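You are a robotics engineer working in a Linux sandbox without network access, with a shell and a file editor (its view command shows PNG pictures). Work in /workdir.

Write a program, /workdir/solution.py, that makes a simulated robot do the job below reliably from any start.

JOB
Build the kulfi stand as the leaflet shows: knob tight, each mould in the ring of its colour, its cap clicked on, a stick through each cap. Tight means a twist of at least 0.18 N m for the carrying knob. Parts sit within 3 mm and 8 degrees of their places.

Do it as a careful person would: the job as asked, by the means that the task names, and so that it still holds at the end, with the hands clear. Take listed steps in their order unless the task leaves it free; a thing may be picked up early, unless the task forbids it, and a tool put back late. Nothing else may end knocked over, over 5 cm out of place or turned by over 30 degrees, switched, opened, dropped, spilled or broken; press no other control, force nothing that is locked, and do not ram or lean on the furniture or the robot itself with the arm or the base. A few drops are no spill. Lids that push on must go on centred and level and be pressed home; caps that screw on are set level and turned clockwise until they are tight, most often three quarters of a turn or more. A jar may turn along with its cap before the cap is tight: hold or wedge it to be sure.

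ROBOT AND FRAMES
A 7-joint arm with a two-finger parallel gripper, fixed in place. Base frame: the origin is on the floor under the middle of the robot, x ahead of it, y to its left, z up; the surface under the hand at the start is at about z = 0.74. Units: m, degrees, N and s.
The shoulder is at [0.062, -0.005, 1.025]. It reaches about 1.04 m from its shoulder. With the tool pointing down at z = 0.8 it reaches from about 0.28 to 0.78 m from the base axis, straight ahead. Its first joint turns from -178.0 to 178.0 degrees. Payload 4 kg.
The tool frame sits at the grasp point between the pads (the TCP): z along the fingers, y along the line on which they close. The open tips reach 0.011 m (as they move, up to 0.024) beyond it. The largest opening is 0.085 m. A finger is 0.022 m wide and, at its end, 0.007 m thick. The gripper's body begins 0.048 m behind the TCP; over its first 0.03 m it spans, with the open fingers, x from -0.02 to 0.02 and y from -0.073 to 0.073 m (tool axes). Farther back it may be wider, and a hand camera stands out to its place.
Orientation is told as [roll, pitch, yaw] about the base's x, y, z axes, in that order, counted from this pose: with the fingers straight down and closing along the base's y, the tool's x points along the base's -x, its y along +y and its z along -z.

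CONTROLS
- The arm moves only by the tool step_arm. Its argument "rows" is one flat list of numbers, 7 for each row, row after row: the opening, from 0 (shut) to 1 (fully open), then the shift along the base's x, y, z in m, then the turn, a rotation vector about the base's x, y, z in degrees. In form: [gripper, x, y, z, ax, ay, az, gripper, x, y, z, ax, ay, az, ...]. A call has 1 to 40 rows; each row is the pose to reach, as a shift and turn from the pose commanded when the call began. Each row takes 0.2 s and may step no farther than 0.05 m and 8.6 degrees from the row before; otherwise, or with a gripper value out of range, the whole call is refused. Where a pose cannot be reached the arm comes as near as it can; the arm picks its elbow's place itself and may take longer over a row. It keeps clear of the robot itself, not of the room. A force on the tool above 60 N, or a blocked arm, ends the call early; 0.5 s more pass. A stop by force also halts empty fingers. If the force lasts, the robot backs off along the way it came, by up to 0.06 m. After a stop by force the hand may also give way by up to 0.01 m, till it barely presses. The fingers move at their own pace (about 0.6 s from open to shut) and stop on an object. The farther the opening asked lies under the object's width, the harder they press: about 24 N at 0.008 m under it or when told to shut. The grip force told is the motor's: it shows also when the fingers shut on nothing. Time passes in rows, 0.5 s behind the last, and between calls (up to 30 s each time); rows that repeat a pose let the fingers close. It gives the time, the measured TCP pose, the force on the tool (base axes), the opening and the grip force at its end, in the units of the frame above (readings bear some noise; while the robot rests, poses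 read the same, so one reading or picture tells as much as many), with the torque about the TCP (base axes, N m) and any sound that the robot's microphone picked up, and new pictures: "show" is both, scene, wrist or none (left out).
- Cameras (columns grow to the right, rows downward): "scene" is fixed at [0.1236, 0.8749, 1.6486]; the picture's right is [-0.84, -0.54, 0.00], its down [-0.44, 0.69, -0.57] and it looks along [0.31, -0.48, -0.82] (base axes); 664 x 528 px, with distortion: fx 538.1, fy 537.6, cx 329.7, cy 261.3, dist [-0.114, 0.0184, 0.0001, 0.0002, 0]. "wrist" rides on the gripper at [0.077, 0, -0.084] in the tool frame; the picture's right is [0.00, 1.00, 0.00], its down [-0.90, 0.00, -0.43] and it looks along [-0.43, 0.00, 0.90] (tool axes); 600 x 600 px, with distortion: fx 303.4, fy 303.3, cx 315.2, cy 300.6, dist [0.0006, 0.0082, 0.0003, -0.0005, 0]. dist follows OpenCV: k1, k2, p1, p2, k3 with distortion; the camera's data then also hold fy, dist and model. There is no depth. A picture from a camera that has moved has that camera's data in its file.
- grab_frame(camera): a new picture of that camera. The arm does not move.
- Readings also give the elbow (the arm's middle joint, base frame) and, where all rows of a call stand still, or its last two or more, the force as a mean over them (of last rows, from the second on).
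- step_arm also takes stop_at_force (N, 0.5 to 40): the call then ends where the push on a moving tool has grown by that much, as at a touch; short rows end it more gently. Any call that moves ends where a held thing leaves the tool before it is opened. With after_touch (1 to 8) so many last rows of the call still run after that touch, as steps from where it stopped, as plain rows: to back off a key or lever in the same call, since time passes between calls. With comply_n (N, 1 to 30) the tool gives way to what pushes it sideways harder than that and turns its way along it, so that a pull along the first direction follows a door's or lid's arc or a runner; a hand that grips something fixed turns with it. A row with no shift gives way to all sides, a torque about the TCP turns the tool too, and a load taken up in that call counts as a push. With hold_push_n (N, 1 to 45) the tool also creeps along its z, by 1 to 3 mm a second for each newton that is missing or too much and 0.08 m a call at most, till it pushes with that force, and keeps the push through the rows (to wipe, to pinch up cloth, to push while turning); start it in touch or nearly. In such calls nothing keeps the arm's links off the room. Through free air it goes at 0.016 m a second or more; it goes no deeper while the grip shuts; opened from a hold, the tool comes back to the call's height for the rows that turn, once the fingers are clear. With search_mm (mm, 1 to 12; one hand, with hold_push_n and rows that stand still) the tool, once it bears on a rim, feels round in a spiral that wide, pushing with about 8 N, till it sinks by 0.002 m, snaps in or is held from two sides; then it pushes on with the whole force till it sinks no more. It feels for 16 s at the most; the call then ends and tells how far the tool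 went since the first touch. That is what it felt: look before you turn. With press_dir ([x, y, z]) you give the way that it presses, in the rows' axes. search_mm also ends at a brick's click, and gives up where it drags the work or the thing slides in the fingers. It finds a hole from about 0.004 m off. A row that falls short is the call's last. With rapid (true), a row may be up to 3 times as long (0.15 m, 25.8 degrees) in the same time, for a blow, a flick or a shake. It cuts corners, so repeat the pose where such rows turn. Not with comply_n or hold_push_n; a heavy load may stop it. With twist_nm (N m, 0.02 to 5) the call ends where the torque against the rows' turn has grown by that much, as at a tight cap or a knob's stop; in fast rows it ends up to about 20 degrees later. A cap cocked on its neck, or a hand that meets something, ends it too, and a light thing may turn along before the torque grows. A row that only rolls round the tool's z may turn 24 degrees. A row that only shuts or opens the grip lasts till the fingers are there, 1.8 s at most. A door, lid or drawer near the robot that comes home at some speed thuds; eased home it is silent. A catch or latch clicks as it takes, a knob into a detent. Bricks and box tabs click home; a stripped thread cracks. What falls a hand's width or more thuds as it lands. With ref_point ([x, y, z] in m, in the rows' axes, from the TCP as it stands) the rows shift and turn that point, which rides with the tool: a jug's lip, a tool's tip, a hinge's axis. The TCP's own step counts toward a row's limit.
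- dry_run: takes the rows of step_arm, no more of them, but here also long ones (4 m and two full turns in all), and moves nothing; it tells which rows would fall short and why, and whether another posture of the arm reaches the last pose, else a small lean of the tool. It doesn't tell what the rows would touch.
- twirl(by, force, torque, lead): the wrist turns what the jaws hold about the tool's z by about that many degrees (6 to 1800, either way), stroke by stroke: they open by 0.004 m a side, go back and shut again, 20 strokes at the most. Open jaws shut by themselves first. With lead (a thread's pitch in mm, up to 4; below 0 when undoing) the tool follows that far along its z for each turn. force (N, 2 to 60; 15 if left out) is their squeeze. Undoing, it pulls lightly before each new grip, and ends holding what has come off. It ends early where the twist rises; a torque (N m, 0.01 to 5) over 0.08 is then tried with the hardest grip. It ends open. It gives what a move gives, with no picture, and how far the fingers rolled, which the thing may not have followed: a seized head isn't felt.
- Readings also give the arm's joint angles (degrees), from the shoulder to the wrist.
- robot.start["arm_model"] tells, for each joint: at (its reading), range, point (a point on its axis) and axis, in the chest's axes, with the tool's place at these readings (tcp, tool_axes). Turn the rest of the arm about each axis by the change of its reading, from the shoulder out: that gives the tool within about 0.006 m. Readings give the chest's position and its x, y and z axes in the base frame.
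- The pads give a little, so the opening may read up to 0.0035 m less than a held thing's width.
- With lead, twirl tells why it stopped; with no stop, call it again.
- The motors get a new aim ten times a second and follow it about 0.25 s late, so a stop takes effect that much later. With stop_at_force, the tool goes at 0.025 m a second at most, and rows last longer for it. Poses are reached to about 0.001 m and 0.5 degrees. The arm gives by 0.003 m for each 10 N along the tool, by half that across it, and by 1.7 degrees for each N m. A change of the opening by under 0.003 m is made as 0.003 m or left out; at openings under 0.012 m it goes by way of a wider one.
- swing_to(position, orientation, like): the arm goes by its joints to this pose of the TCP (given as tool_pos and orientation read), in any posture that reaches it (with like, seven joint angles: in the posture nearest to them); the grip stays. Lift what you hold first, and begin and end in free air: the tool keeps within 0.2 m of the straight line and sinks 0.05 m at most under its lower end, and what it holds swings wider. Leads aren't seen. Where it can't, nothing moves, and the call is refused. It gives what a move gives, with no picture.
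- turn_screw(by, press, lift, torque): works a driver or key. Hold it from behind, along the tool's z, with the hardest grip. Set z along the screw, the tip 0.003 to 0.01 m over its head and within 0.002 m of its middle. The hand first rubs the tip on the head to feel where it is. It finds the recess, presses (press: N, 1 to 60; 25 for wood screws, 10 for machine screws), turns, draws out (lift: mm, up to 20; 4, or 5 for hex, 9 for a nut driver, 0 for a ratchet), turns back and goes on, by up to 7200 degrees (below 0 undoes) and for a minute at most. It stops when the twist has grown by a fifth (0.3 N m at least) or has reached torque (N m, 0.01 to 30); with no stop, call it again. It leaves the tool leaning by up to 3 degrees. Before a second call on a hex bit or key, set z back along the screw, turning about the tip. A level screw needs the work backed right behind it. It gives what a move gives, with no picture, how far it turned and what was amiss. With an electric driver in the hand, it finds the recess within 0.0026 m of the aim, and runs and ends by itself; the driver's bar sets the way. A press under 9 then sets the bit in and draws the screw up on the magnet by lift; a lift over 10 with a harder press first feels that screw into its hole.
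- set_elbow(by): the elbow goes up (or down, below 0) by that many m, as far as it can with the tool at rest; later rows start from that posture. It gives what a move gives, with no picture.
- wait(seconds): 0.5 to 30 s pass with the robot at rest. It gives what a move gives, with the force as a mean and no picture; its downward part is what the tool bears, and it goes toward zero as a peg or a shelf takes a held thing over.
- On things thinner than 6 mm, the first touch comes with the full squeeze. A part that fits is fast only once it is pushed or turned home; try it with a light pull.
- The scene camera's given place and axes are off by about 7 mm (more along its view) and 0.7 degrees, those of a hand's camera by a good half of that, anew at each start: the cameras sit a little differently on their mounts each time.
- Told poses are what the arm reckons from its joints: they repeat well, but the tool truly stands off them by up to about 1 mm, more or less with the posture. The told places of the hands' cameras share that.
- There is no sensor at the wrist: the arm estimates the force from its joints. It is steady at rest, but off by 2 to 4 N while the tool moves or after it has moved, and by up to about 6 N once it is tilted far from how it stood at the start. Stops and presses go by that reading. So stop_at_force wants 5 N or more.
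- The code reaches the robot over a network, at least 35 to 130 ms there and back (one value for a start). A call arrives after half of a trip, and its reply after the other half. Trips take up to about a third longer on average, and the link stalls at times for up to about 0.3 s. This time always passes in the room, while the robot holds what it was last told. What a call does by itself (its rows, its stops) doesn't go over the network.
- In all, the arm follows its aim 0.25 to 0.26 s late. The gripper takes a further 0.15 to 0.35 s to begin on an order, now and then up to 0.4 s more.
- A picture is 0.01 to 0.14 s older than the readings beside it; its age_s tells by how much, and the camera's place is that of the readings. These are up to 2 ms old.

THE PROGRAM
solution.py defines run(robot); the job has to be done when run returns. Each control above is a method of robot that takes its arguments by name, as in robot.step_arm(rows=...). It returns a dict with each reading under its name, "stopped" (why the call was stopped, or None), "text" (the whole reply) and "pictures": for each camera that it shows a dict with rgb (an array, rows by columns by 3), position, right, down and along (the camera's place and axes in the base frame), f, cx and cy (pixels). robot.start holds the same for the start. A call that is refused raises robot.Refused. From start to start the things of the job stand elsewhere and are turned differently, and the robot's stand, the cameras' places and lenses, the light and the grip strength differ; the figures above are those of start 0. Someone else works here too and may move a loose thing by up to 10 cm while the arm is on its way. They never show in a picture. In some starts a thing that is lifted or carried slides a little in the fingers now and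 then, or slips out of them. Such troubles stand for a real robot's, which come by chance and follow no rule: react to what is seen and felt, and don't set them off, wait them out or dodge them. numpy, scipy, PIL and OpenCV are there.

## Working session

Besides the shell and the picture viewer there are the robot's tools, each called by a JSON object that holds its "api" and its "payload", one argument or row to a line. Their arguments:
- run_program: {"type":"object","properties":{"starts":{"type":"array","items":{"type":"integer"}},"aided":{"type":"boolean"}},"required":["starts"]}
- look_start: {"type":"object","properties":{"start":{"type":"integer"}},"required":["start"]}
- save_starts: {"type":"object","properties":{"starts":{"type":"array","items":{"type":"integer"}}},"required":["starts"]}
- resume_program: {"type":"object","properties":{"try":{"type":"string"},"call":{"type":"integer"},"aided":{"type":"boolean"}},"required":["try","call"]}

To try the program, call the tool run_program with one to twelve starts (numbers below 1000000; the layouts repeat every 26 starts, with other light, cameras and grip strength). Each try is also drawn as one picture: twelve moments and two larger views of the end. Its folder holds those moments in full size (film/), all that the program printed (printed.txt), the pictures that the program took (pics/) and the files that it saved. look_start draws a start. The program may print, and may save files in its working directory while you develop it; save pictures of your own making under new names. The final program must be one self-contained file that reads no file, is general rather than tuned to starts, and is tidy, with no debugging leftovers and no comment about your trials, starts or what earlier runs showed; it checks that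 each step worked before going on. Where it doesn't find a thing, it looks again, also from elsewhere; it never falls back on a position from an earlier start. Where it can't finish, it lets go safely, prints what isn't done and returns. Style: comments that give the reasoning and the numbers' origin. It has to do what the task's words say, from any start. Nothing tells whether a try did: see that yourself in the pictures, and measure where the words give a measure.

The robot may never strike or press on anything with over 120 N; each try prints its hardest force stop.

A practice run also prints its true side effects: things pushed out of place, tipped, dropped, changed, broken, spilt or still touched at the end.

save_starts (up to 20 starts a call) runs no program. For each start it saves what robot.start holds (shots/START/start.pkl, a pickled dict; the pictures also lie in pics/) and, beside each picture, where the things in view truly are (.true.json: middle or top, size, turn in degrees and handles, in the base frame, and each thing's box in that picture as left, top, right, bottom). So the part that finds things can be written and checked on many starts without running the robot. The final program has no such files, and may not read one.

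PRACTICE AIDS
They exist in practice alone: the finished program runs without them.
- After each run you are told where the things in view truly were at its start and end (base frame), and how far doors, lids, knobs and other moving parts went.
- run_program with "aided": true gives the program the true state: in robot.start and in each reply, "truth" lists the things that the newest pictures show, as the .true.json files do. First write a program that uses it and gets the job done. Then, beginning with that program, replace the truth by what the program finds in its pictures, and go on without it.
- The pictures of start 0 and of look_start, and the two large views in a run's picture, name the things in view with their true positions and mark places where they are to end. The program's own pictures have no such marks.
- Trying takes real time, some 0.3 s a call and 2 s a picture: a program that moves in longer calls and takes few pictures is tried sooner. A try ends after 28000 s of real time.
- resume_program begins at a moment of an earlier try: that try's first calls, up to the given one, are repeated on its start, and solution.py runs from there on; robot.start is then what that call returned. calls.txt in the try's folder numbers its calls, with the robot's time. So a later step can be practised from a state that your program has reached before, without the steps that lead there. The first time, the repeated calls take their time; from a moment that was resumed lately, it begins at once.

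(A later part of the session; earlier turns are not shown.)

```bash
cd /workdir && cat src/55_search.py src/65_scene.py
```

```text
# ---------------------------------------------------------------- finding parts

PROBES = 48  # edge points in a template
SLANT_STEP = 4.0  # degrees between templates


@functools.cache
def templates(shape):
    """Edge points (from the middle) and tangents of the round pieces, for each angle between axis and sight.

    Also how much each template counts: one with more edges explains more of a picture.
    """
    rows, lengths = [], []
    for slant in np.radians(np.arange(SLANT_STEP / 2, 180, SLANT_STEP)):
        eye = shape.middle + 0.3 * np.array([np.sin(slant), 0, np.cos(slant)])
        points, across = shape.edges(eye, round_only=True)
        chosen = np.linspace(0, len(points) - 1, PROBES).astype(int)
        rows.append([points[chosen] - shape.middle, unit(np.cross(across, points - eye))[chosen]])
        lengths.append(len(points))
    return np.array(rows, np.float32), np.array(lengths) / max(lengths)


def template_scores(part, views, middles, axes, slack):
    """For many guesses at once: how far the share of edges that are met within slack lies above chance."""
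    table, worth = templates(part.shape)
    hits, counts = np.zeros(len(middles)), np.zeros(len(middles))
    for view, first in itertools.product(views, range(0, len(middles), 5000)):
        places = apply(inverse(view.camera), middles[first:first + 5000])
        shown = np.flatnonzero(pick(open_sight(view), view.pixels(places)) * (norm(places) < view.range))
        places, up = places[shown], axes[first + shown] @ view.camera[:3, :3]
        side = unit(np.cross(places, up))
        slants = (np.degrees(np.arccos(np.clip(-(unit(places) * up).sum(1), -0.9999, 1))) / SLANT_STEP).astype(int)
        frames = np.stack([np.cross(side, up), side, up], 1).astype(np.float32)
        points, tangents = (table[slants] @ frames[:, None]).swapaxes(0, 1)
        points += places[:, None].astype(np.float32)
        pixels = view.pixels(points)
        along = tangents[..., :2] * points[..., 2:] - points[..., :2] * tangents[..., 2:]
        ways = np.round(np.arctan2(along[..., 0], -along[..., 1]) * (EDGE_WAYS / np.pi)).astype(int) % EDGE_WAYS
        cell = cells(view.rgb, pixels)
        allowed = 1.2 + slack * view.focal[0] / places[:, 2:]
        hit = np.maximum(1 - (edge_gaps(view)[(ways, *cell)] / (4 * allowed)) ** 2, 0)
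        if part.plain:
            hit *= np.where(paint_gaps(view, part.paints[0])[cell] < allowed + 1, 1, 0.3)
        seen = open_sight(view)[cell]
        hits[first + shown] += ((hit - CHANCE) * seen).sum(1) * worth[slants]
        counts[first + shown] += seen.sum(1)
    return hits / np.maximum(counts + 0.3 * PROBES, 1.8 * PROBES)  # one view alone proves little


def resting_axes(shape):
    """Where a loose part's axis may point: it stands, is propped on an edge, is upside down or lies."""
    def cone(tilt, count):
        return [turn(towards(way), tilt) @ Z for way in np.arange(count) * 360 / count]
    if shape is STICK:
        return [Z] + cone(90, 90)[:45]
    if shape is SPACER:
        return [Z] + cone(90, 20)[:10]
    if shape.radius > 50 * MM:
        return [Z] + (cone(9, 6) + cone(20, 10) if shape is not STAND else [])
    return [Z, -Z] + (cone(22, 6) + cone(160, 6) + cone(90, 12) if shape is CAP else cone(85, 20))


def likely_places(part, views, places):
    """Those of the places where most views that look there show the part's paints."""
    votes, counts = np.zeros(len(places)), np.zeros(len(places))
    for view in views:
        local = apply(inverse(view.camera), places).astype(np.float32)
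        cell = cells(view.rgb, view.pixels(local))
        seen = open_sight(view)[cell] * (norm(local) < view.range)
        near = [paint_gaps(view, paint)[cell] * local[:, 2] / view.focal[0] < part.paint_gap for paint in part.paints]
        votes += seen * (np.mean(near, axis=0) > 0.7)
        counts += seen
    return places[(votes >= 2) & (votes > 0.6 * counts)]


def vacant(places, others):
    """Which places no known part takes up. A stick is so thin that guesses 1 cm off may still mean that stick."""
    free = np.ones(len(places), bool)
    for other in others:
        free &= other.shape.distance(apply(inverse(other.pose), places)) > (10 if other.shape is STICK else 2) * MM
    return free


def strongest(middles, scores, count, apart):
    """Indices of the best guesses that lie apart from each other."""
    left, chosen = np.argsort(-scores), []
    while len(left) and len(chosen) < count:
        chosen.append(left[0])
        left = left[norm(middles[left] - middles[left[0]]) > apart]
    return chosen


def resting_guesses(part, views, region, step, axes, highest):
    """Middles and axes for every likely place and way of resting, with the underside between the table and highest."""
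    shape = part.shape
    axes = np.array(resting_axes(shape) if axes is None else axes)
    depths = -((shape.surface - shape.middle) @ np.c_[norm(axes[:, :2]), 0 * axes[:, 2], axes[:, 2]].T).min(0)
    levels = np.arange(TABLE_Z + depths.min(), highest + depths.max(), 5 * MM)
    resting = (levels[:, None] - depths > TABLE_Z - 3 * MM) & (levels[:, None] - depths < highest)
    for z, fitting in zip(levels[resting.any(1)], resting[resting.any(1)]):
        places = likely_places(part, views, region.grid(step, z).reshape(-1, 3))
        yield np.repeat(places, fitting.sum(), axis=0), np.tile(axes[fitting], (len(places), 1))


@cached
def wood_lines(view):
    """Straight edges of something wooden, each as the rays to its two ends, in the camera's frame."""
    red = np.uint8(np.clip(150 * balanced(view)[..., 0], 0, 255))
    blue = np.uint8(np.clip(200 * balanced(view)[..., 2], 0, 255))
    found = [cv2.createLineSegmentDetector().detect(image)[0] for image in (red, blue)]
    ends = np.vstack([np.zeros((1, 2, 2))] + [lines.reshape(-1, 2, 2) for lines in found if lines is not None])
    lens = np.array([[view.focal[0], 0, view.centre[0]], [0, view.focal[1], view.centre[1]], [0, 0, 1]])
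    rays = unit(np.insert(cv2.undistortPoints(ends.reshape(-1, 1, 2), lens, view.dist).reshape(-1, 2, 2), 2, 1, axis=2))
    return rays[(norm(ends[:, 0] - ends[:, 1]) > 20) & (pick(paint_gaps(view, "wood"), ends.mean(1)) < 3)]


def line_guesses(views, region):
    """Middles and axes for a stick at any slant and height: where a line of one view meets a line of another."""
    for first, second in itertools.permutations(views, 2):
        rays, others = (wood_lines(view) @ view.camera[:3, :3].T for view in (first, second))
        normals = np.cross(others[:, 0], others[:, 1])
        depths = normals @ (second.eye - first.eye) / (rays @ normals.T + 1e-12)
        a, b = np.moveaxis(first.eye + depths[..., None] * rays[:, :, None], 1, 0)
        cosines = np.einsum("ijk,jek->ije", unit((a + b) / 2 - second.eye), others)
        meet = ((cosines.min(2) > (others[:, 0] * others[:, 1]).sum(1)) & (norm(a - b) < 1.1 * STICK.height)
                & (np.abs(a[..., 2] - TABLE_Z - 0.09) < 0.095) & region.holds(a))
        for end, way in ((a[meet], unit(b - a)[meet]), (b[meet], unit(a - b)[meet])):
            yield end + STICK.height / 2 * way, way * np.where(way[:, 2:] < 0, -1, 1)


def rough_poses(part, views, region, others, count, axes=None, highest=TABLE_Z + 20 * MM, before=()):
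    """The best guesses at the part's pose: all are scored, then the best are jittered and scored ever more strictly.

    Edges of the boards look much like a fallen stick, so for that, what the views before its fall show does not count.
    """
    shape, rng = part.shape, np.random.default_rng(0)
    step = 6 * MM if shape.radius > 50 * MM else 4 * MM if part.plain else 3 * MM
    fallen_stick = shape is STICK and axes is None
    guesses = [*resting_guesses(part, views, region, step, axes, highest), *line_guesses(views * fallen_stick, region)]
    middles, ups = map(np.vstack, zip(*guesses))
    scores = template_scores(part, views, middles, ups, step)
    kept = np.flatnonzero(scores > 0.03)
    kept = kept[vacant(middles[kept], others)]
    middles, ups, scores = middles[kept], ups[kept], scores[kept]
    if fallen_stick:
        scores -= np.maximum(template_scores(part, before, middles, ups, step), 0) * (ups[:, 2] < 0.97)
    chosen = strongest(middles, scores, 8 * count + 8, 1.2 * step)
    middles, ups, scores = middles[chosen], ups[chosen], scores[chosen]
    for size in step * np.array([0.8, 0.6, 0.45, 0.3, 0.2]) if chosen else ():
        jitter = rng.normal(0, 0.7 * size, (2, len(middles), 60, 3)) * (np.arange(60) > 0)[:, None]
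        middles, ups = middles[:, None] + jitter[0], unit(ups[:, None] + 1.5 * jitter[1] / shape.bound)
        scores = template_scores(part, views, middles.reshape(-1, 3), ups.reshape(-1, 3), size).reshape(-1, 60)
        best = np.arange(len(scores)), scores.argmax(1)
        middles, ups, scores = middles[best], ups[best], scores[best] * vacant(middles[best], others)
    return [(pose(middles[i] - shape.height / 2 * ups[i], shortest_turn(Z, ups[i])), scores[i])
            for i in strongest(middles, scores, count, 12 * MM)]


class Region:
    """A rectangle of the table: a level frame and the half sizes along its x and y."""

    def __init__(self, frame, half):
        self.frame, self.half = frame, np.array(half)

    def grid(self, step, z):
        x, y = np.meshgrid(*[np.arange(-half, half + step / 2, step) for half in self.half], indexing="ij")
        return apply(self.frame, np.stack([x, y, np.full_like(x, z - self.frame[2, 3])], -1))

    def holds(self, point):
        return (np.abs(apply(inverse(self.frame), point)[..., :2]) < self.half).all(-1)

    def grown(self, by):
        return Region(self.frame, self.half + by)


def best_spin(part, views, others):
    """The pose turned about its axis so that square sides, dimples and coloured rings lie where they show."""
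    def score(frame):
        matches = [Match.of_part(part.at(frame), view, 2, others) for view in views]
        return sum((match.support(1.2) - CHANCE).sum() for match in matches)

    def turned(frame, angles):
        return [frame @ pose(axes=turn(Z, angle)) for angle in angles]

    best = max(turned(part.pose, range(0, 90, 4)), key=score)
    if part.shape is PLATE:
        best = max(turned(best, range(0, 360, 90)), key=lambda frame: paint_share(part.at(frame), views, others))
    return best


def paint_share(part, views, others=()):
    """How much of what should have the part's paint does."""
    if part.shape is PLATE:
        patches = [(colour, loop(24.7 * MM, 5 * MM, False, np.array(at) * MM)[0])
                   for colour, at in zip(COLOURS, RING_PLACES)]
    elif part.shape is SPACER:  # its side mirrors what is around, but its ends are grey
        patches = [("grey", loop(7.2 * MM, SPACER.height * (part.pose[2, 2] > 0), False)[0])]
    elif part.shape is STAND:
        patches = [("grey", loop(50 * MM, 10 * MM, False)[0])]
    else:
        patches = [(part.paints[-1], part.shape.middle + 0.75 * (part.shape.surface[::5] - part.shape.middle))]
    found = [np.zeros(0)]
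    for view, (paint, points) in itertools.product(views, patches):
        points = apply(part.pose, points)
        found.append(pick(paint_gaps(view, paint), view.project(points[in_sight(view, points, others)])) <= 1)
    return np.concatenate(found).sum() / (sum(map(len, found)) + 1)


def showing(part, views, count=6):
    """The nearest views that show some of the part."""
    points = apply(part.pose, part.shape.surface[::len(part.shape.surface) // 30])
    views = [view for view in views if norm(view.eye - part.middle) < view.range and in_sight(view, points).mean() > 0.3]
    return sorted(views, key=lambda view: norm(view.eye - part.middle))[:count]


def settle(part, views, others):
    """The close fit of a loose part. What is nearly level is taken as level, unless a tilt fits clearly better."""
    spin = 4 * part.shape.keyed
    if stands_in_holder(part):
        part = part.at(pose([*part.middle[:2], BOARD_Z]))
        part = Fit(part, views, (4, 4, 0, 0, 0, 0), [*others, holder_of(part)], wide=True).part
        return Fit(part, views, (2, 2, 0.3, 1, 1, 0), [*others, holder_of(part)])
    free = track(part, views, (3, 3, 3, 4, 4, spin), (3, 3, 3, 6, 6, spin), others, axes=part.pose[:3, :3])
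    lying = abs(free.part.tilt - 90) < 3.5  # a stick with one end on a board slopes by more
    if 30 < free.part.tilt < 150 and not lying:
        return free
    axis = free.pose[:3, 2]
    level = turned_about(free.pose, free.part.middle, shortest_turn(axis, unit(axis * (1 - Z if lying else Z))))
    flat = Fit(part.at(level), views, (3, 3, 3, 0, 0, 4 if lying else spin), others)
    return flat if flat.support > free.support - 0.04 else free


def hole_brightness(cap, views):
    """How bright the pictures are at the upper end of the cap's hole, which ought to be dark."""
    end = apply(cap.pose, (CAP.height if cap.tilt < 90 else CAP.hollow[1]) * Z)
    return np.mean([sample(smooth(view), view.project(end)).max() for view in views])


def holds_up(fit, views, others):
    """Real parts have over half of their edges met, and most of their paint."""
    return fit.support > 0.45 and fit.seen > 1.3 and paint_share(fit.part, views, others) > 0.55


def find(part, views, region, others, **search):
    """The pose of the best guess that holds up in a close fit, or None."""
    for frame, score in rough_poses(part, views, region, others, 4, **search):
        guess = part.at(frame)
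        near = showing(guess, views)
        if score < 0.1 or len(near) < 2:
            continue
        guesses = [guess]
        if part.shape.keyed:
            guess = Fit(guess, near, (3, 3, 3, 3, 3, 0), others).part
            guesses = [guess.at(best_spin(guess, near[:4], others))]
        elif part.shape is CAP:  # its body, 11 mm high, looks much the same either way up
            guesses.append(guess.at(frame @ pose(11 * MM * Z, turn(X, 180))))
        fit = min((settle(guess, near, others) for guess in guesses), key=lambda fit: hole_brightness(fit.part, near))
        log('find', part.name, score, fit.support, paint_share(fit.part, near, others), fit.seen, fit.part)
        if holds_up(fit, near, others) and vacant([fit.part.middle], others)[0]:
            return fit.pose
    return None


def find_on_carrier(part, views, others):
    """The pose of a part that was let go over its seat, and has slid home or caught on a gate; or None."""
    fits = []
    for height in (0, *part.gates):
        guess = part.at(shifted(seat_of(part), height * Z))
        near = showing(guess, views, 4)
        if len(near) > 1:
            guess = guess.at(best_spin(guess, near, others)) if part.shape.keyed else guess
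            fit = track(guess, near, (1, 1, 1, 1, 1, 3 * part.shape.keyed), (1.5, 1.5, 3, 4, 4, 0), others)
            fits += [fit] * bool(holds_up(fit, near, others))
    return max(fits, key=lambda fit: fit.support).pose if fits else None
# ---------------------------------------------------------------- what is known of the scene

class Scene:
    """Where the parts were last seen. A loose part's pose is None while it is held or lost."""

    def __init__(self):
        self.parts = parts_of_the_job()
        self.stand = self.parts[0]
        self.built = [self.stand]  # the parts that are in their places
        self.lost = dict.fromkeys(self.parts)  # the parts to be looked for, each with where to look first, or None
        self.checked = set()  # those that were seen from several sides just now
        self.holders, self.first_views = [], []
        self.area = self.ground = None

    def others(self, *without):
        names = [part.name for part in without]
        return [part for part in self.parts + self.holders if part.pose is not None and part.name not in names]

    def loose(self):
        return self.others(*self.built, *self.holders)

    def top_disc(self):
        return [part for part in self.built if part.shape.keyed][-1]

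    def headroom(self, part):
        """How far a part that has got under the stand's plate can rise."""
        disc = self.top_disc()
        points = apply(inverse(disc.pose) @ part.pose, part.shape.surface)
        top = points[norm(points[:, :2]) < disc.shape.radius + 3 * MM, 2].max(initial=-np.inf)
        return -top if top < 0 else np.inf

    def move_built(self, motion, newly_in=()):
        """Moves the stand with all that is in it, as far as a thing can move that stays flat on the table."""
        moved = motion @ self.stand.pose
        motion = pose([*moved[:2, 3], TABLE_Z], turn(Z, heading(moved[:3, 0]))) @ inverse(self.stand.pose)
        for part in (*self.built, *newly_in):
            part.pose = motion @ part.pose

    def lose(self, part):
        self.lost[part] = part.middle
        if part not in self.built:
            part.pose = None

    def locate(self, wanted, views, region, fallen=False):
        """Looks for parts in the views, the plainest first, since what is found rules out places for the rest.

        With fallen, they may also lie on the stand, and sticks and spacer on their sides.
        """
        for part in sorted(wanted, key=lambda part: [part.shape is shape for shape in (SPACER, STICK, STAND)]):
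            others = [other for other in self.others(part) if not (part.shape is STICK and other.shape is HOLDER)]
            if part is self.stand and len(self.built) > 1:
                top = self.top_disc()
                frame = find(top, views, region, self.others(*self.built), axes=[Z], highest=top.pose[2, 3] + 0.015)
                if frame is not None:
                    self.move_built(frame @ inverse(top.pose))
            else:
                axes = [Z] if part.shape in (STICK, SPACER) and not fallen else None
                frame = find(part, views, region, others, axes=axes, before=self.first_views)
                if frame is None and fallen and part.carrier in self.built:
                    frame = find_on_carrier(part, views, others)
                    if frame is None and part.shape is not STICK:
                        frame = find(part, views, region, others, highest=TABLE_Z + 0.1)
                part.pose = None if frame is None else self.grounded(part.at(frame), views)
                if frame is not None and part is self.stand:
                    self.move_built(np.eye(4))
            if frame is None:
                self.lost.setdefault(part)
                continue
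            self.lost.pop(part, None)
            self.checked.add(part)
            if stands_in_holder(part):
                self.holders = [holder_of(part)] + [holder for holder in self.holders
                                                    if norm(holder.middle - holder_of(part).middle) > 15 * MM]

    def map_ground(self, views):
        self.ground = Ground(views, self.area.grown((0.27, 0.3)), self.others())
        if len(self.holders) == 4:
            self.ground.boards = np.vstack([self.ground.boards, sockets_beside(self.holders, self.area.frame[:3, 0])])

    def grounded(self, part, views):
        """Where a fit has come out below the table or a board, it is made again with the part resting on that."""
        points = apply(part.pose, part.shape.surface)
        sunk = ((TABLE_Z if self.ground is None else self.ground.floor[self.ground.cell(points)]) - points[:, 2]).max()
        if sunk < 1 * MM:
            return part.pose
        raised, spin = part.at(shifted(part.pose, sunk * Z)), part.shape.keyed or 45 < part.tilt < 135
        log('grounded', part.name, sunk / MM)
        return track(raised, showing(raised, views) or views, (2, 2, 0, 0, 0, 2 * spin), (4, 4, 0, 0, 0, 3 * spin),
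                     self.others(part)).pose

    def update(self, views, region):
        """Checks the loose parts that the views show well, and looks for all that are lost."""
        for part in self.loose():
            near, others = showing(part, views), self.others(part)
            fit = settle(part, near, others) if len(near) > 1 else None
            if fit is not None and holds_up(fit, near, others):
                part.pose = self.grounded(fit.part, views)
                self.checked.add(part)
            elif fit is not None and fit.seen > 1.7 and region.holds(part.middle):
                log('gone', fit, paint_share(fit.part, near, others), part.name)
                self.lose(part)
        self.locate(self.lost, views, region, fallen=True)

    def confirm(self, view):
        """Gives up the loose parts that a view should show plainly, and does not."""
        for part in self.loose():
            if part not in self.checked and norm(part.middle - view.eye) < 0.3 and showing(part, [view]):
                others = self.others(part)
                match = Match.of_part(part, view, 4, others)
                if match.share > 0.7:
                    log('confirm', part, match.support(2.5).mean(), paint_share(part, [view], others))
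                    if match.support(2.5).mean() + 0.5 * paint_share(part, [view], others) < 0.55:
                        self.lose(part)

    def close_fit(self, part, views):
        """Refines a loose part's pose from close by. Height and tilt are known well from the survey's wider base."""
        others = self.others(part)
        tilt, spin = abs(wrap(part.tilt, 90)) > 0.01, part.shape.keyed or 45 < part.tilt < 135
        fit = track(part, views, (1.5, 1.5, 0.5, tilt, tilt, 2 * spin), (5, 5, 0.7, 3 * tilt, 3 * tilt, 6 * spin), others)
        log('close', fit, round(paint_share(fit.part, views, others), 2))
        least = 0.2 if part.shape is STICK else 0.4  # bamboo hardly stands out against a board
        seen, support = fit.evidence(views[-1:])  # it may have been moved since the view before
        if seen < 0.2 or support > least and paint_share(fit.part, views[-1:], others) > 0.2:
            part.pose = fit.pose
        elif part in self.checked:
            self.checked.remove(part)  # it is trusted this once
        else:
            self.lose(part)

    def follow_stand(self, views, newly_in=()):
        """Follows the stand, which any touch may shift. Its turn shows well only once the plate is on."""
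        riders = [*self.built[1:], *newly_in]
        turning = any(part.shape is PLATE for part in self.built)
        fit = track(self.stand, views, (1.5, 1.5, 0.3, 0, 0, 1.5 * turning), (6, 6, 0.3, 0, 0, 10 * turning),
                    self.others(self.stand, *riders), riders=riders)
        log('stand', fit)
        seen, support = fit.evidence(views[-1:])
        if seen > 0.4 and support > 0.3:
            self.move_built(fit.motion, newly_in)
        elif seen > 0.4 and self.stand not in self.checked:
            for part in (self.stand, *newly_in):
                self.lose(part)
            raise Setback("the stand is not where it was")

    def follow_mould(self, mould, views, newly_in=()):
        """A mould, with any cap on it. It has 1 mm of play in its ring, and can tilt about it."""
        riders = [part for part in (*self.built, *newly_in) if part.carrier is mould]
        fit = track(mould, views, (0.7, 0.7, 0.2, 0.7, 0.7, 0), (1.2, 1.2, 0.5, 3, 3, 0), self.others(mould, *riders),
                    pivot=apply(mould.pose, mould.gates[0] * Z), riders=riders)
        log('carrier', fit)
        if fit.seen > 0.2 and fit.support > 0.35 and off_seat(fit.part) < 3.5 * MM:
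            for part in (mould, *riders):
                part.pose = fit.motion @ part.pose

    def check_placed(self, part, views):
        """Looks whether a part that was left on its seat is there, or else near it."""
        tilt, spin = 1.0 * (part.shape in (MOULD, CAP, STICK)), 1.5 * (part.shape is PLATE)
        fit = track(part, views, (0.7, 0.7, 0.3, tilt, tilt, spin), (1.2, 1.2, 4, 3, 3, spin), self.others(part))
        log('placed', fit, round(off_seat(fit.part) / MM, 1))
        if fit.support < 0.3:
            self.lose(part)
        elif tilt or off_seat(fit.part) > 3 * MM:
            part.pose = fit.pose
        else:  # the post holds it better than it can be seen
            part.pose = part.pose @ pose(axes=turn(Z, fit.change[5]))


class Room:
    """How much room the hand, and what it holds, has among the things of the scene."""

    def __init__(self, scene, without=(), touched=None):
        things = [apply(part.pose, part.shape.surface) for part in scene.others(*without)]
        self.things, self.floor = np.vstack([np.zeros((0, 3)), *things]), np.zeros((0, 3))
        if scene.ground is not None:
            self.things, self.floor = np.vstack([self.things, scene.ground.clutter]), scene.ground.boards
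        if touched is not None:  # the pads may come as near to the part they grip as to the floor
            self.floor = np.vstack([self.floor, apply(touched.pose, touched.shape.surface)])

    def of_hand(self, tool, width):
        hand, back = hand_at(width), inverse(tool)
        corners = apply(tool, hand.corners)

        def distances(points):
            return hand.distances(apply(back, points[within(points, corners.reshape(-1, 3), FAR)]))

        over_floor = np.minimum(distances(self.floor), corners[..., 2].min(1) - TABLE_Z)
        if over_floor[:2].min() < 0.2 * MM or over_floor[2:].min() < 2 * MM:
            return -MM
        return distances(self.things).min()

    def of_part(self, shape, frame):
        points = apply(frame, shape.surface)
        near = np.vstack([cloud[within(cloud, points, FAR)] for cloud in (self.things, self.floor)])
        return min(shape.distance(apply(inverse(frame), near)).min(initial=FAR), points[:, 2].min() - TABLE_Z)
```

```bash
cd /workdir && cat src/70_plan.py src/80_look.py
```

```text
# ---------------------------------------------------------------- choosing grasps and ways

# Where the pads may bear, in mm: from and to what height, how far to the side of the axis, the width there,
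# and the height that they have to stay above to clear the part itself and its neighbours in the stand.
Zone = collections.namedtuple("Zone", "low high side width limit")
ZONES = {DISH: [Zone(5, 18, 12, 28, 6.9)], PLATE: [Zone(5, 18.8, 3, 25.6, 6.3)], SPACER: [Zone(1, 42, 3, 17.6, 14)],
         KNOB: [Zone(17, 29, 3, 33, -40)],
         MOULD: [Zone(44, 71, 3, 41, 54), Zone(44, 71, 3, 41, 60), Zone(44, 53, 3, 41, 0), Zone(6, 18, 3, 32, -20)],
         CAP: [Zone(1, 11, 3, 47.6, -40), Zone(12, 19, 3, 14.6, 12.8)],
         STICK: [Zone(85, 124, 2, 5.4, 96), Zone(85, 124, 2, 5.4, 109), Zone(50, 75, 2, 5.4, 0), Zone(72, 97, 2, 5.4, 0)]}
SLANTS = sorted({sign * slant for sign in (1, -1) for slant in (0, 4, 8, 12, 16, *np.arange(22.5, 181, 7.5))})
LEAST_ROOM = 1 * MM
MOST_LEAN = 69  # of the tool; beyond that the gripper's plug meets the table before the fingers do
AWKWARD = 6.0  # the cost of a move from which on a new grip is worth its while; an easy one costs 1 to 3
HOPELESS = 14.0  # the cost from which on the part is first drawn to a place with more room
HOVER = 8 * MM  # how far above its first gate a part is lined up
REST_RISE = 30 * MM  # how far a part comes straight down on to the table
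LET_GO = 8 * MM  # how much wider than a part the fingers open to leave it
SHUT = 2 * MM  # the opening at which the fingertips serve as one

# tool is the tool's pose in the part's frame; start and goal are the part's poses.
Move = collections.namedtuple("Move", "cost tool width opening start goal", defaults=[None] * 5)
NO_MOVE = Move(np.inf)


@functools.cache
def pad_places(zone, slant):
    """For a tool slanted against the part's axis: places of the TCP in the part's xz plane, the length of the
    pads' bearing (mm) at each, and the pad's points from the TCP."""
    across, back = (values.ravel() for values in np.meshgrid(np.arange(-10.5, 11), np.arange(0.0, 37)))
    inside = np.hypot(np.maximum(np.abs(across) - 7.5, 0), np.maximum(3 - back, 0)) <= 3.2  # rounded corners
    across, back, tip = across[inside], back[inside], fingertip(zone.width * MM) / MM
    axes = tool_axes(0, slant)
    pad = np.c_[across, 0 * across, tip - back] @ axes.T
    worth = (1 - 0.4 * (across / 11) ** 2) * np.exp(-((back - 10) / 25) ** 2)  # best a little behind the tip
    places = np.array([(side, 0, height) for side in np.arange(-12, 13)
                       for height in np.arange(zone.low - 12, zone.high + 12, 0.5)]) - tip * axes[:, 2]
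    places = places[places[:, 2] + pad[:, 2].min() >= zone.limit]
    side, height = (places[:, None, axis] + pad[:, axis] for axis in (0, 2))
    bearing = np.clip(np.minimum(height - zone.low, zone.high - height), 0, 1) * np.maximum(1 - np.abs(side) / zone.side, 0)
    return places * MM, bearing @ worth / zone.side, pad * MM


def grasps(part):
    """Ways to hold the part where it lies; the pads close across its axis, on a line that is about level.

    For each (zone, slant, pad place, spin): the poses that the part may count as having, with their costs.
    """
    found = collections.defaultdict(list)
    floor = max(apply(part.pose, part.shape.surface)[:, 2].min(), TABLE_Z - MM)
    spins = range(0, 360, 90 if part.shape is DISH else 15)
    for start, zone, spin, slant in itertools.product(same_poses(part), ZONES[part.shape], spins, SLANTS):
        frame = start @ pose(axes=turn(Z, spin))
        up = frame[2, :3]
        if abs(up[1]) > 0.45 or angle_between(tool_axes(0, slant)[:, 2], -up) > MOST_LEAN:
            continue
        places, bearing, pad = pad_places(zone, slant)
        lowest = frame[2, 3] + places @ up + (pad @ up).min() - abs(up[1]) * (zone.width / 2 + 10) * MM
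        cost = abs(slant) / 45 + 2 * abs(up[1])
        if part.shape is STICK:  # the camera would see its tip from the side, which tells little, or behind its other end
            cost += 2 * (slant < -25) + 4 * (25 < slant < 42)
        # As deep as the floor allows, and less deep, for where something low is in the way.
        for usable in (bearing * (lowest > floor + lift * MM) for lift in (1.3, 4, 11.3, 30)):
            if usable.max(initial=0) > 3:
                starts = found[zone, slant, usable.argmax(), spin * part.shape.keyed]
                if not starts or starts[-1][1] is not frame and starts[-1][1] is not start:
                    starts.append((cost + 8 / usable.max(), start if part.shape.keyed else frame))
    return found


def same_poses(part):
    """A round part's pose with its y axis level. If its ends are alike, any that is not below may be its top."""
    if part.shape.keyed:
        return [part.pose]
    axes = [part.pose[:3, 2]]
    if part.shape in (STICK, SPACER):
        axes = [axis for axis in (axes[0], -axes[0]) if axis[2] > -0.5]
    sides = [unit(cross(Z, axis)) if abs(axis[2]) < 0.999 else unit(cross(axis, X)) for axis in axes]
    return [pose(part.middle - part.shape.height / 2 * axis, np.array([cross(side, axis), side, axis]).T)
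            for axis, side in zip(axes, sides)]


def cost_of(option):
    return option[0]


def cheapest(options, surcharge, limit):
    """Of sorted (cost, pose) options, the one that costs least with its surcharge, which is slow to work out."""
    best = np.inf, None
    for cost, frame in options:
        if cost >= min(limit, best[0]):
            break
        best = min(best, (cost + surcharge(frame), frame), key=cost_of)
    return best


class Planner:
    def __init__(self, scene, kin):
        self.scene, self.kin = scene, kin
        self.misses = np.zeros((0, 3))  # where the fingertips were meant to be in grips that failed

    def note_attempt(self, tool, opening):
        """It counts as a miss until its success is noted."""
        self.misses = np.vstack([self.misses, apply(tool, hand_at(opening).tips)])

    def note_success(self):
        self.misses = self.misses[:-2]

    def doubt(self, tool, opening):
        """What it costs that a grip is like one that failed, which tells of something there that is not known."""
        return 2 * np.exp(-(norm(apply(tool, hand_at(opening).tips)[:, None] - self.misses) / (12 * MM)) ** 2).sum()

    def strain(self, tool, rise, leeway=0):
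        """What it costs the arm to work at a pose and that far straight above it; infinite if it cannot."""
        lean = angle_between(tool[:3, 2], -Z)
        margin = -99 if lean > MOST_LEAN + leeway else min(self.kin.margin(tool), self.kin.margin(shifted(tool, rise * Z)))
        if margin < -leeway:
            return np.inf
        return max(12 - margin, 0) / 25 + (self.kin.joints(tool)[6] / 160) ** 4 + lean / 150

    @staticmethod
    def crowding(room, tool, widths, rise, leeway=0):
        """What it costs that things are near the hand there, and on its way straight down."""
        least = min(room.of_hand(tool, width) for width in widths) + leeway
        for height in np.arange(15 * MM, rise, 15 * MM):
            if least >= LEAST_ROOM:
                least = min(least, room.of_hand(shifted(tool, height * Z), max(widths)) + leeway)
        return np.inf if least < LEAST_ROOM else 6 * MM / least - 6 * MM / FAR

    def best_move(self, part, goals, rise, suits=lambda zone, slant: True):
        """The cheapest way to take the part to one of the goals, which are (cost, pose), coming down by rise."""
        at_start, at_goal = Room(self.scene, [part], part), Room(self.scene, [part])
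        options, best = [], NO_MOVE
        for (zone, slant, place, spin), starts in grasps(part).items():
            tool = pose(axes=turn(Z, spin)) @ pose(pad_places(zone, slant)[0][place], tool_axes(0, slant))
            picks = sorted(((cost + self.strain(start @ tool, 45 * MM), start) for cost, start in starts), key=cost_of)
            if suits(zone, slant) and np.isfinite(picks[0][0]):
                places = sorted(((cost + self.strain(goal @ tool, rise), goal) for cost, goal in goals), key=cost_of)
                options.append((picks[0][0] + places[0][0], tool, zone.width * MM, picks, places))

        def picking(start):
            return min((self.crowding(at_start, start @ tool, (width + 2 * MM, opening), 60 * MM) + cost
                        + self.doubt(start @ tool, opening), opening)
                       for cost, opening in ((0, width + 14 * MM), (0.4, width + 6 * MM)))

        def placing(goal):
            return self.crowding(at_goal, goal @ tool, (width, width + LET_GO), rise)

        for least, tool, width, picks, places in sorted(options, key=cost_of):
            if least < best.cost:
                place_cost, goal = cheapest(places, placing, best.cost - picks[0][0])
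                pick_cost, start = cheapest(picks, lambda start: picking(start)[0], min(best.cost, 99) - place_cost)
                if pick_cost + place_cost < best.cost:
                    best = Move(pick_cost + place_cost, tool, width, picking(start)[1], start, goal)
        return best

    def best_goal(self, held, width, goals, rise):
        """The cheapest of the goals for a part as it is held, or None. The leeway is for a grip a little off its plan."""
        room, tool = Room(self.scene), inverse(held.pose)

        def placing(goal):
            return self.crowding(room, shifted(goal @ tool, 2 * MM * Z), (width, width + LET_GO), rise, 1 * MM)

        places = sorted(((cost + self.strain(goal @ tool, rise, 3), goal) for cost, goal in goals), key=cost_of)
        return cheapest(places, placing, 99)[1]

    def seats(self, part):
        seats = [(0, seat_of(part) @ pose(axes=turn(Z, spin))) for spin in range(0, 360, 90 if part.shape.keyed else 10)]
        if part.shape is PLATE:  # as the leaflet shows it: the blue and green rings at the back
            seats = [(1.5 * (seat[:3, 0] @ self.scene.area.frame[:3, 0] < 0.707), seat) for _, seat in seats]
        return seats

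    def rests(self, part):
        """Places on free table, for a new grip. What is laid down points to the side, so that both its ends can be reached."""
        ground, shape = self.scene.ground, part.shape
        free = ground.bare & ~ground.under(self.scene.others(part))
        space = (ndimage.distance_transform_edt(np.pad(free, 1))[1:-1, 1:-1] * CELL - shape.bound).ravel()
        spots = ground.grid.reshape(-1, 3)
        merit = (np.minimum(space, 0.10) - 0.4 * np.abs(norm(spots[:, :2] - self.kin.shoulder[:2]) - 0.52)
                 - 0.06 * norm(spots - part.middle) - (space < 20 * MM))
        ways, rests = [] if shape is STICK else [(0, 0, 0, range(0, 180, 20))], []
        if shape is CAP:
            # The hand cannot turn it right over, and on its edge it does not stay. But let go with a tilt of under
            # 67 degrees, where its middle is over its rim, it tips upright; a few mm of lift make room for the camera.
            ways += [(*way, range(0, 360, 15)) for way in ((2, 30, 1), (3, 45, 1), (4, 57, 5), (6, 57, 15), (15, 180, 0))]
        elif shape is STICK or part.tilt > 60 and not shape.keyed:  # a mould lies on its taper
            ways.append((4, 77.6 if shape is MOULD else 90, 0, (-120, -105, -90, -75, 75, 90, 105, 120)))
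        for cost, tilt, lift, spins in ways:
            axes = turn(Y, tilt)
            lie = pose(np.r_[-(axes @ shape.middle)[:2], lift * MM - (shape.surface @ axes[2]).min()], axes)
            rests += [(cost + 10 * (merit.max() - merit[index]),
                       pose(spots[index], turn(Z, self.kin.azimuth(spots[index]) + spin)) @ lie @ pose(axes=turn(Z, roll)))
                      for index in strongest(spots, merit, 4, 0.1) for spin in spins for roll in (0, 180)]
        return rests

    def to_seat(self, part):
        def suits(zone, slant):  # the knob is turned, and a cap is pressed home by its top, in the grip that sets it on
            if part.shape in (KNOB, CAP):
                return abs(slant) < 25 and zone.low > 10
            return part.shape is not STICK or zone.limit > 0

        return self.best_move(part, self.seats(part), part.gates[0] + HOVER, suits)

    def next_move(self, part):
        """The move to the part's seat or, if there is no good one, to a rest; and whether it is the former."""
        direct = self.to_seat(part)
        if direct.cost > AWKWARD and not stands_in_holder(part):
            move = self.best_move(part, self.rests(part), REST_RISE)
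            onward = self.to_seat(part.at(move.goal)).cost if move.cost < np.inf and move.goal[2, 2] > 0.9 else 0
            if max(move.cost, onward) < direct.cost - 1:
                return move, False
        return direct, True

    def presses(self, part):
        """Poses, with their costs, in which the shut fingertips bear on the part; leaning, with an edge across its axis."""
        points, way = apply(part.pose, part.shape.surface), heading(part.pose[:3, 2])
        spots = [points[points[:, 2] > points[:, 2].max() - 1 * MM].mean(0)]
        if part.shape is STICK:
            spots = apply(part.pose, np.outer(np.linspace(0.1, 0.9, 5), STICK.height * Z)) + STICK.radius * Z
        for spot, spin, lean, roll, aside in itertools.product(spots, range(0, 360, 90), range(-45, 46, 15), (-12, 0, 12),
                                                               (-4, 0, 4)):
            face = pose(spot, turn(Z, way) @ turn(X, roll) @ turn(Y, lean))
            edge = np.sign(lean) * (8 if spin % 180 else 10.5)
            tool = face @ pose([-edge * MM, aside * MM, fingertip(SHUT)], tool_axes(spin))
            yield self.strain(tool, 45 * MM) + abs(roll) / 12 + abs(aside) / 4 + self.doubt(tool, SHUT), tool

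    def way_out(self, part):
        """For a part that is hemmed in: where to press on it, and the shift that gives it most room; or None."""
        room, points = Room(self.scene, [part]), apply(part.pose, part.shape.surface)
        walls = np.vstack([room.things, room.floor])
        room.things = walls[walls[:, 2] > points[:, 2].min() + 3 * MM]  # the boards too, for they would slide along
        walls = KDTree(room.things[:, :2])

        def space(shift):
            return np.minimum(walls.query((points + shift)[:, :2])[0], 3 * FAR)

        def merit(shift):  # nearer to the robot, the hand has more ways to lean
            return np.mean(space(shift)) + space(shift).min() - 0.1 * self.kin.radius(part.middle + shift)

        def free(shift):  # moved across its axis, a lying part rolls out from under the fingers
            rolled = abs(shift @ cross(part.pose[:3, 2], Z))
            return rolled < 20 * MM and (space(shift) < 0.7 * CELL).mean() < (space(0) < 0.7 * CELL).mean() + 0.05

        def passes(tool, shift):
            return all(self.kin.margin(stage) > 0 and room.of_hand(stage, SHUT) > CELL
                       for stage in (shifted(tool, share * shift) for share in np.linspace(1, 0, 7)))

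        def outlook(shift):
            return min(self.next_move(part.at(shifted(part.pose, shift)))[0].cost, 20) - 60 * merit(shift)

        shifts = [shift for way in range(0, 360, 6)
                  for shift in itertools.takewhile(free, np.outer(np.arange(0.01, 0.11, 0.01), towards(way)))]
        presses = [(cost + self.crowding(room, tool, [SHUT], 60 * MM, LEAST_ROOM - CELL), tool)
                   for cost, tool in self.presses(part) if cost < 99]
        presses = [tool for cost, tool in sorted(presses, key=cost_of)[:30] if cost < 99]
        ways = [way for index in strongest(np.array(shifts), np.array([merit(shift) for shift in shifts]), 10, 0.025)
                for way in itertools.islice(((tool, shifts[index]) for tool in presses if passes(tool, shifts[index])), 1)]
        return min(ways, key=lambda way: outlook(way[1]), default=None)

    def route(self, start, end, room_at):
        """Up, round and down again, no higher than it takes to pass everything with room to spare.

        Returns the way up and the rest. From under the stand's plate, the way up begins with a step to the side.
        """
        def column(tool, height):
            rises = np.linspace(0, height - tool[2, 3], int((height - tool[2, 3]) / 0.02) + 2)[1:]
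            return [tool] + [self.kin.drawn_in(shifted(tool, rise * Z)) for rise in rises]

        def passes(poses, need, leaving=False):
            return all(self.kin.margin(tool) > least_margin and room_at(tool, leaving) >= need for tool in poses)

        least_margin = min(-6, self.kin.margin(start) - 3, self.kin.margin(end) - 3)
        tight = [min(room - 1.5 * MM, LEAST_ROOM) for room in (room_at(start, True), room_at(end))]
        lowest = max(start[2, 3], end[2, 3])
        asides = ([shifted(start, 0.01 * step * towards(way)) for step in range(steps + 1)]
                  for steps in (0, 2, 4, 8) for way in range(0, 360, 45))
        aside = next((way for way in asides if passes(way + column(way[-1], lowest + 0.06), tight[0], True)), [start])
        for need, detour in ((18 * MM, False), (18 * MM, True), (8 * MM, False), (8 * MM, True)):
            for height in np.arange(lowest, max(lowest, 1.1) + 0.05, 0.015):
                up, down = aside[:-1] + column(aside[-1], height), column(end, height)
                stops = [up[-1], down[-1]]
                if detour:  # in front of the boards, fingers down
                    stops[1:1] = [self.kin.from_polar([self.kin.azimuth(tool[:3, 3]), 0.45, height, 0, 0, 0, 0])
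                                  for tool in stops]
                across = [tool for a, b in zip(stops, stops[1:]) for tool in self.kin.arc(a, b)]
                if (passes(across[::3], need) and passes(up[-1:] + across, need) and passes(across[:5], need, True)
                        and passes(up[1:], tight[0], True) and passes(down[1:], tight[1])):
                    return up, across + down[::-1]  # the corner's pose comes twice, or the arm's lag would cut it
        raise Setback("there is no free way for the hand")
# ---------------------------------------------------------------- going about and looking

# Viewpoints 0.3 m above the work area: the camera's place (x, y), what it looks at (x, y) and the hand's roll.
# The rolls differ so that calibration can tell the mount's error from the parts' places.
TOUR = (((-0.12, -0.46), (0.05, -0.42), -60), ((-0.12, -0.26), (0.05, -0.22), 60), ((-0.12, -0.06), (0.05, -0.04), -70),
        ((-0.12, 0.14), (0.05, 0.12), 75), ((-0.14, 0.36), (0.0, 0.32), -60), ((0.08, 0.33), (-0.02, 0.33), 0),
        ((0.08, 0.1), (0.01, 0.1), -60), ((0.08, -0.1), (0.01, -0.12), 60), ((0.08, -0.28), (0.01, -0.29), 0),
        ((0.08, -0.46), (0.01, -0.44), -40))
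OUTER_TOUR = (*(((0.1, y), (0.25, y), 0) for y in (-0.25, -0.4, -0.55)), ((0.0, -0.6), (0.0, -0.62), 0),
              *(((-0.22, y), (-0.28, y), 0) for y in (-0.6, -0.4, -0.2, 0.0, 0.2, 0.4, 0.55)),
              ((-0.05, 0.55), (0.05, 0.55), 0), ((0.02, 0.42), (0.15, 0.5), 0))
CIRCLE = tuple((eye, (0, 0), 0) for eye in ((-0.11, -0.1), (0.02, -0.05), (0.02, 0.05), (-0.11, 0.1)))


class Scout:
    """Takes the hand from place to place past all that is known, and keeps the scene up to date."""

    def __init__(self, robot):
        self.arm, self.mount, self.scene = Arm(robot), Mount(), Scene()
        self.kin = self.arm.kin
        self.planner = Planner(self.scene, self.kin)
        self.held = None  # the part in the fingers, with its pose in the tool's frame
        self.view = View(robot.start["pictures"]["wrist"], self.mount, self.arm.width)
        self.mount.note(self.arm.tool, self.view.told)

    def look(self):
        self.arm.stay(show="wrist")  # one row at rest outlasts the picture's age
        self.view = View(self.arm.reply["pictures"]["wrist"], self.mount, round(self.arm.width, 3))
        self.mount.note(self.arm.tool, self.view.told)
        return self.view

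    def carried(self, tool):
        return [] if self.held is None else [self.held.at(tool @ self.held.pose)]

    def travel(self, target, opening=None):
        """Goes to a pose; any new opening is made once the hand has come up."""
        room, width = Room(self.scene), round(self.arm.width, 3)

        def room_at(tool, leaving=False):
            return min([room.of_hand(tool, width if leaving else opening or width)]
                       + [room.of_part(part.shape, part.pose) for part in self.carried(tool)])

        up, onward = self.planner.route(self.arm.tool, target, room_at)
        if gap(self.arm.tool, up[-1])[0] < 2 * MM or self.arm.through(up):
            self.arm.opening = opening or self.arm.opening
            self.arm.through(onward)
        distance, angle = gap(self.arm.tool, target)
        if distance > 1.6 * MM or angle > 0.9:  # in free air the arm does better, so the aim is not what it was taken for
            log('aim off', distance / MM, angle)
            self.arm.aim = self.arm.tool
        if distance > 8 * MM or angle > 4:
            raise Setback(f"the arm stopped short ({self.arm.reply['stopped']})")

    def viewpoint(self, eye, target, roll):
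        """The tool's pose for a picture of target from as near to eye, and as nearly so rolled, as the arm can."""
        clear_middle = unit([-0.17 if self.held is None else 0.15, 0, 1])  # of what the hand leaves of the picture
        azimuth = self.kin.azimuth(eye)
        for out, share in sorted(itertools.product(np.arange(-0.45, 0.3, 0.01), (1, 0.8, 0.6, 0.3, 0)),
                                 key=lambda choice: abs(choice[0]) - 0.1 * choice[1]):
            place, axes = eye + out * towards(azimuth), tool_axes(azimuth + share * roll)
            axes = shortest_turn(axes @ clear_middle, unit(target - place)) @ axes
            tool = pose(place - axes @ self.mount.true[:3, 3], axes)
            if self.kin.margin(tool) > 2 and abs(self.kin.joints(tool)[4]) < 80:
                return tool
        return None

    def tour(self, frame, stops):
        views, room = [], Room(self.scene)
        height, opening = (0.3, Arm.FULL_OPENING) if self.held is None else (0.33 + self.held.shape.height, None)
        for eye, target, roll in stops:
            tool = self.viewpoint(apply(frame, [*eye, height]), apply(frame, [*target, 0]), roll)
            if tool is not None and room.of_hand(tool, Arm.FULL_OPENING) >= FAR:
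                self.travel(tool, opening)
                views.append(self.look())
                self.view.masked = self.carried(self.view.tool)
        return views

    def rest_pose(self):
        """Fingers down, in front of the boards and well above the finished stand."""
        return self.kin.from_polar([self.kin.azimuth(self.arm.tool[:3, 3]), 0.48, TABLE_Z + 0.29, 0, 0, 0, 0])

    def find_area(self):
        """Takes up the arm's working posture and finds the boards, by looking round if the fixed camera misses one."""
        self.arm.swing(self.rest_pose())
        area = work_area([View(self.arm.robot.start["pictures"]["scene"])], self.kin)
        if area is None or not 0.3 < area.half[1] < 0.45:  # together the boards span 0.75 m
            views = self.tour(pose([*self.kin.shoulder[:2], TABLE_Z + 0.1]),
                              [(0.5 * towards(way)[:2], 0.58 * towards(way)[:2], 0) for way in range(-120, 121, 24)])
            self.mount.grey = table_grey(views)
            area = work_area(views, self.kin)
        if area is None:
            raise Setback("the boards with the parts were not found")
        self.scene.area = area

    def survey(self):
        """The first look at everything, which also calibrates the camera."""
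        scene = self.scene
        views = self.tour(scene.area.frame, TOUR)
        calibrate_by_hand(views)
        self.mount.grey = table_grey(views)
        scene.area = work_area(views, self.kin) or scene.area
        large = [part for part in scene.parts if part.shape in (STAND, DISH, PLATE, MOULD)]
        scene.locate(large, views, scene.area.grown(0.2))
        calibrate_by_parts(views, scene.others())
        scene.locate([part for part in scene.parts if part.pose is None or part in large], views, scene.area.grown(0.2))
        scene.map_ground(views)
        self.search()
        scene.first_views = views

    def search(self):
        """Looks all over the table for the parts that are lost, and checks the others."""
        scene, views = self.scene, []
        for stops in (TOUR, OUTER_TOUR):
            if scene.lost:
                views += self.tour(scene.area.frame, stops)
                scene.update(views, scene.area.grown(0.3))
                scene.map_ground(views)

    def circle(self, place, height=0.0):
        """Views of a place on the table, or that high above it, from four sides; and the region that they cover."""
        frame = pose([*place[:2], TABLE_Z + height], turn(Z, self.kin.azimuth(place)))
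        return self.tour(frame, CIRCLE), Region(frame, (0.16, 0.16))

    def look_around(self, wanted):
        """Looks for the lost parts near where they were, and everywhere if the wanted one or the stand is not there."""
        scene = self.scene
        for part, place in list(scene.lost.items()):
            if part in scene.lost and place is not None:
                log('around', part.name)
                scene.lost[part] = None
                scene.update(*self.circle(place))
                wanted = part if part in scene.lost else wanted
        if wanted in scene.lost or scene.stand in scene.lost:
            self.search()
        if scene.stand in scene.lost:
            raise Setback("the stand was not found")
```

```bash
cd /workdir && head -48 devlog.py | cut -c1-260; cat sm.py | cut -c1-220; cat chk.py | head -30
```

```text
# ---- DEV ONLY
import pickle, time as _time, traceback as _tb
np.set_printoptions(precision=2, suppress=True, linewidth=200)
_LOG = open('log.txt', 'w'); _SNAP = []
def _p(*a): print('%6.1f' % B.arm.reply['time'], *a, file=_LOG, flush=True)
_N = {'kulfi stand': 'stand', 'carrying knob': 'knob', 'bamboo stick': 'stick'}
def _err(part):
    T = [t for t in (_TRUTH[0] or []) if part.name.startswith(_N.get(t['name'], t['name'].replace('mould cap', 'cap')))]
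    if not T: return ''
    t = min(T, key=lambda t: norm(part.middle - t['centre']))
    return 'err %s tilt %.1f/%s' % (((part.middle - t['centre']) / MM).round(1), part.tilt, t['tilt'])
_LAST = {}; _CUR = [None]; _TRUTH = [None]; _CALLS = [0]; _PICS = [0]
_call = Arm.call
def _c(self, control, **a):
    _call(self, control, **a); _CALLS[0] += 1
    if self.reply.get('pictures'):
        _TRUTH[0] = self.reply.get('truth'); _PICS[0] += 1
        for t in _TRUTH[0] or []:
            o = _LAST.get(t['name']); _LAST[t['name']] = t
            if o and o['centre'][2] > .735 and 'stick' not in t['name'] and norm(np.subtract(o['centre'], t['centre'])) > 0.004 and not (_CUR[0] or '').startswith(_N.get(t['name'], t['name'].replace('mould cap', 'cap'))):
                _p('   TRUTH moved', t['name'], o['centre'], t['centre'], t['tilt'], 'pic', _PICS[0])
    odd = [l for l in self.reply['text'].split('\n') if not re.match(r'(time|mean force|joints allow|tool_pos|orientation|force|ft_torque|width|gripper_force|joint angles|elbow|chest)', l) and 'picture' not in l and '.png' not in l and l.strip()]
    odd = [l for l in odd if not re.match(r'(ran|Ran|done|Done)', l)]
    if odd: _p('   call', _CALLS[0], '|'.join(odd).replace('the force on the tool changed by as much as was asked','FORCE').split('; the commanded pose')[0][:300])
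Arm.call = _c
def log(kind, *a):
    arm = B.arm
    if kind == 'find':
        _p('find', a[0], np.array(a[1:5]), a[5].middle.round(3) * 1000, _err(a[5]), 'pic', _PICS[0])
    elif kind == 'move':
        part, m, final = a; _CUR[0] = part.name
        _p('==', part.name, 'final' if final else 'REST', 'cost %.1f' % m.cost, '' if m is NO_MOVE else 'slant %.0f w %.0f/%.0f tcp %s' % (angle_between(m.tool[:3, 2], -Z) * np.sign(m.tool[2, 0]), m.width / MM, m.opening / MM, (m.tool[:3, 3] / MM).round()), 'c
    elif a and isinstance(a[0], Fit):
        f = a[0]; _p('  ', kind, 'pic', _PICS[0], f.change.round(1), 'sup %.2f/%.2f seen %.1f' % (f.support, getattr(f, 'other', f).support, f.seen), _err(f.part), *a[1:])
        v = B.view; _SNAP.append((kind, _PICS[0], f.part.name, f.pose))
    elif kind == 'confirm':
        if a[1] + 0.5 * a[2] < 0.8: _p('   confirm', a[0].name, np.array(a[1:]), 'pic', _PICS[0], _err(a[0]))
    elif kind == 'at grasp':
        _p('   at grasp', ((arm.tool - a[1])[:3, 3] / MM), 'F', arm.force)
    elif kind == 'closed':
        _p('   closed %.1f' % (arm.width / MM), arm.reply['gripper_force'], 'F', arm.force)
    elif kind == 'placed':
        p = a[0]; _p('   placed', ((inverse(p.carrier.pose @ p.seat) @ p.pose)[:3, 3] / MM).round(1), _err(p), *a[1:])
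    elif kind == 'text':
        _p('   z %.1f' % ((arm.tool[2, 3] - TABLE_Z) / MM), 'F', arm.force, 'T', arm.torque, 'w %.1f' % (arm.width / MM), *a)
    else:
import sys,glob,re,numpy as np
run=sys.argv[1] if len(sys.argv)>1 and sys.argv[1]!='-' else sorted(glob.glob('runs/*'))[-1][5:8]
N=int(sys.argv[2]) if len(sys.argv)>2 else 10
for d in sorted(glob.glob(f'runs/{run}_start*'),key=lambda d:int(d.split('start')[1])):
    out=[];cur='';tw=[];pr=[]
    for l in open(d+'/log.txt'):
        l=re.sub(' +',' ',l.strip())
        if '==' in l:
            cur=l.split('== ')[1].split(' final')[0].split(' REST')[0].replace('stick for the','st')
            if 'REST' in l: out.append(l.split()[0]+' REST '+cur)
            continue
        if ' stroke ' in l: tw.append(l.split()[-1].replace('0.','.')); last=l.split()[-3]; continue
        if 'pressed' in l: pr.append(str(round(float(re.search(r'F \[(.*?)\]',l)[1].split()[2])))); continue
        m=re.search(r'err \[(.*?)\] tilt ([\d.]+)/(\d+)',l)
        bad=m and re.search(' (held|stand|carrier|placed) pic',l) and (np.abs(np.array(m[1].split(),float)*[1,1,.7]).max()>2.2 or abs(float(m[2])-float(m[3]))>3 or 'held' in l and 4<float(m[3])<60)
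        if bad or re.search('SETBACK|searched|TRUTH|thud|crack|gone|Error|END|around|undone|DROP',l): out.append(f'[{cur}] '*('END' not in l)+re.sub(r' F \[.*','',l)[:140])
    print('#',d.split('start')[1],'tw',' '.join(tw[-7:]),len(tw),tw and last,'press',' '.join(pr),out[-1] if out and 'END' in out[-1] else '')
    for l in [o for o in out if 'END' not in o][:N]: print('   ',l)
"""Poor man's static check: undefined globals, unused names, attributes never read / never set."""
import ast, builtins, symtable, sys, re, collections
src = open(sys.argv[1] if len(sys.argv) > 1 else 'solution.py').read()
top = symtable.symtable(src, 'x', 'exec')
defined = {s.get_name() for s in top.get_symbols() if s.is_assigned() or s.is_imported() or s.is_namespace()}
def walk(t):
    for s in t.get_symbols():
        n = s.get_name()
        if s.is_global() and s.is_referenced() and n not in defined and not hasattr(builtins, n): print('undefined', n, 'in', t.get_name(), t.get_lineno())
    for c in t.get_children(): walk(c)
walk(top)
tree = ast.parse(src)
loads = collections.Counter(n.id for n in ast.walk(tree) if isinstance(n, ast.Name) and isinstance(n.ctx, ast.Load))
aloads = collections.Counter(n.attr for n in ast.walk(tree) if isinstance(n, ast.Attribute) and isinstance(n.ctx, ast.Load))
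for n in sorted(defined):
    if not loads[n]: print('unused global', n)
for n in ast.walk(tree):
    if isinstance(n, ast.Attribute) and isinstance(n.ctx, ast.Store) and not aloads[n.attr]: print('attr never read', n.attr, n.lineno)
    if isinstance(n, ast.ClassDef):
        for f in n.body:
            if isinstance(f, ast.FunctionDef) and not f.name.startswith('__') and not aloads[f.name]: print('method unused', n.name, f.name)
    if isinstance(n, ast.FunctionDef):
        st = {m.id for m in ast.walk(n) if isinstance(m, ast.Name) and isinstance(m.ctx, ast.Store)} | {a.arg for a in n.args.args}
        ld = {m.id for m in ast.walk(n) if isinstance(m, ast.Name) and isinstance(m.ctx, ast.Load)}
        for x in st - ld - {'_', 'self'}: print('unused local', x, 'in', n.name, n.lineno)
```

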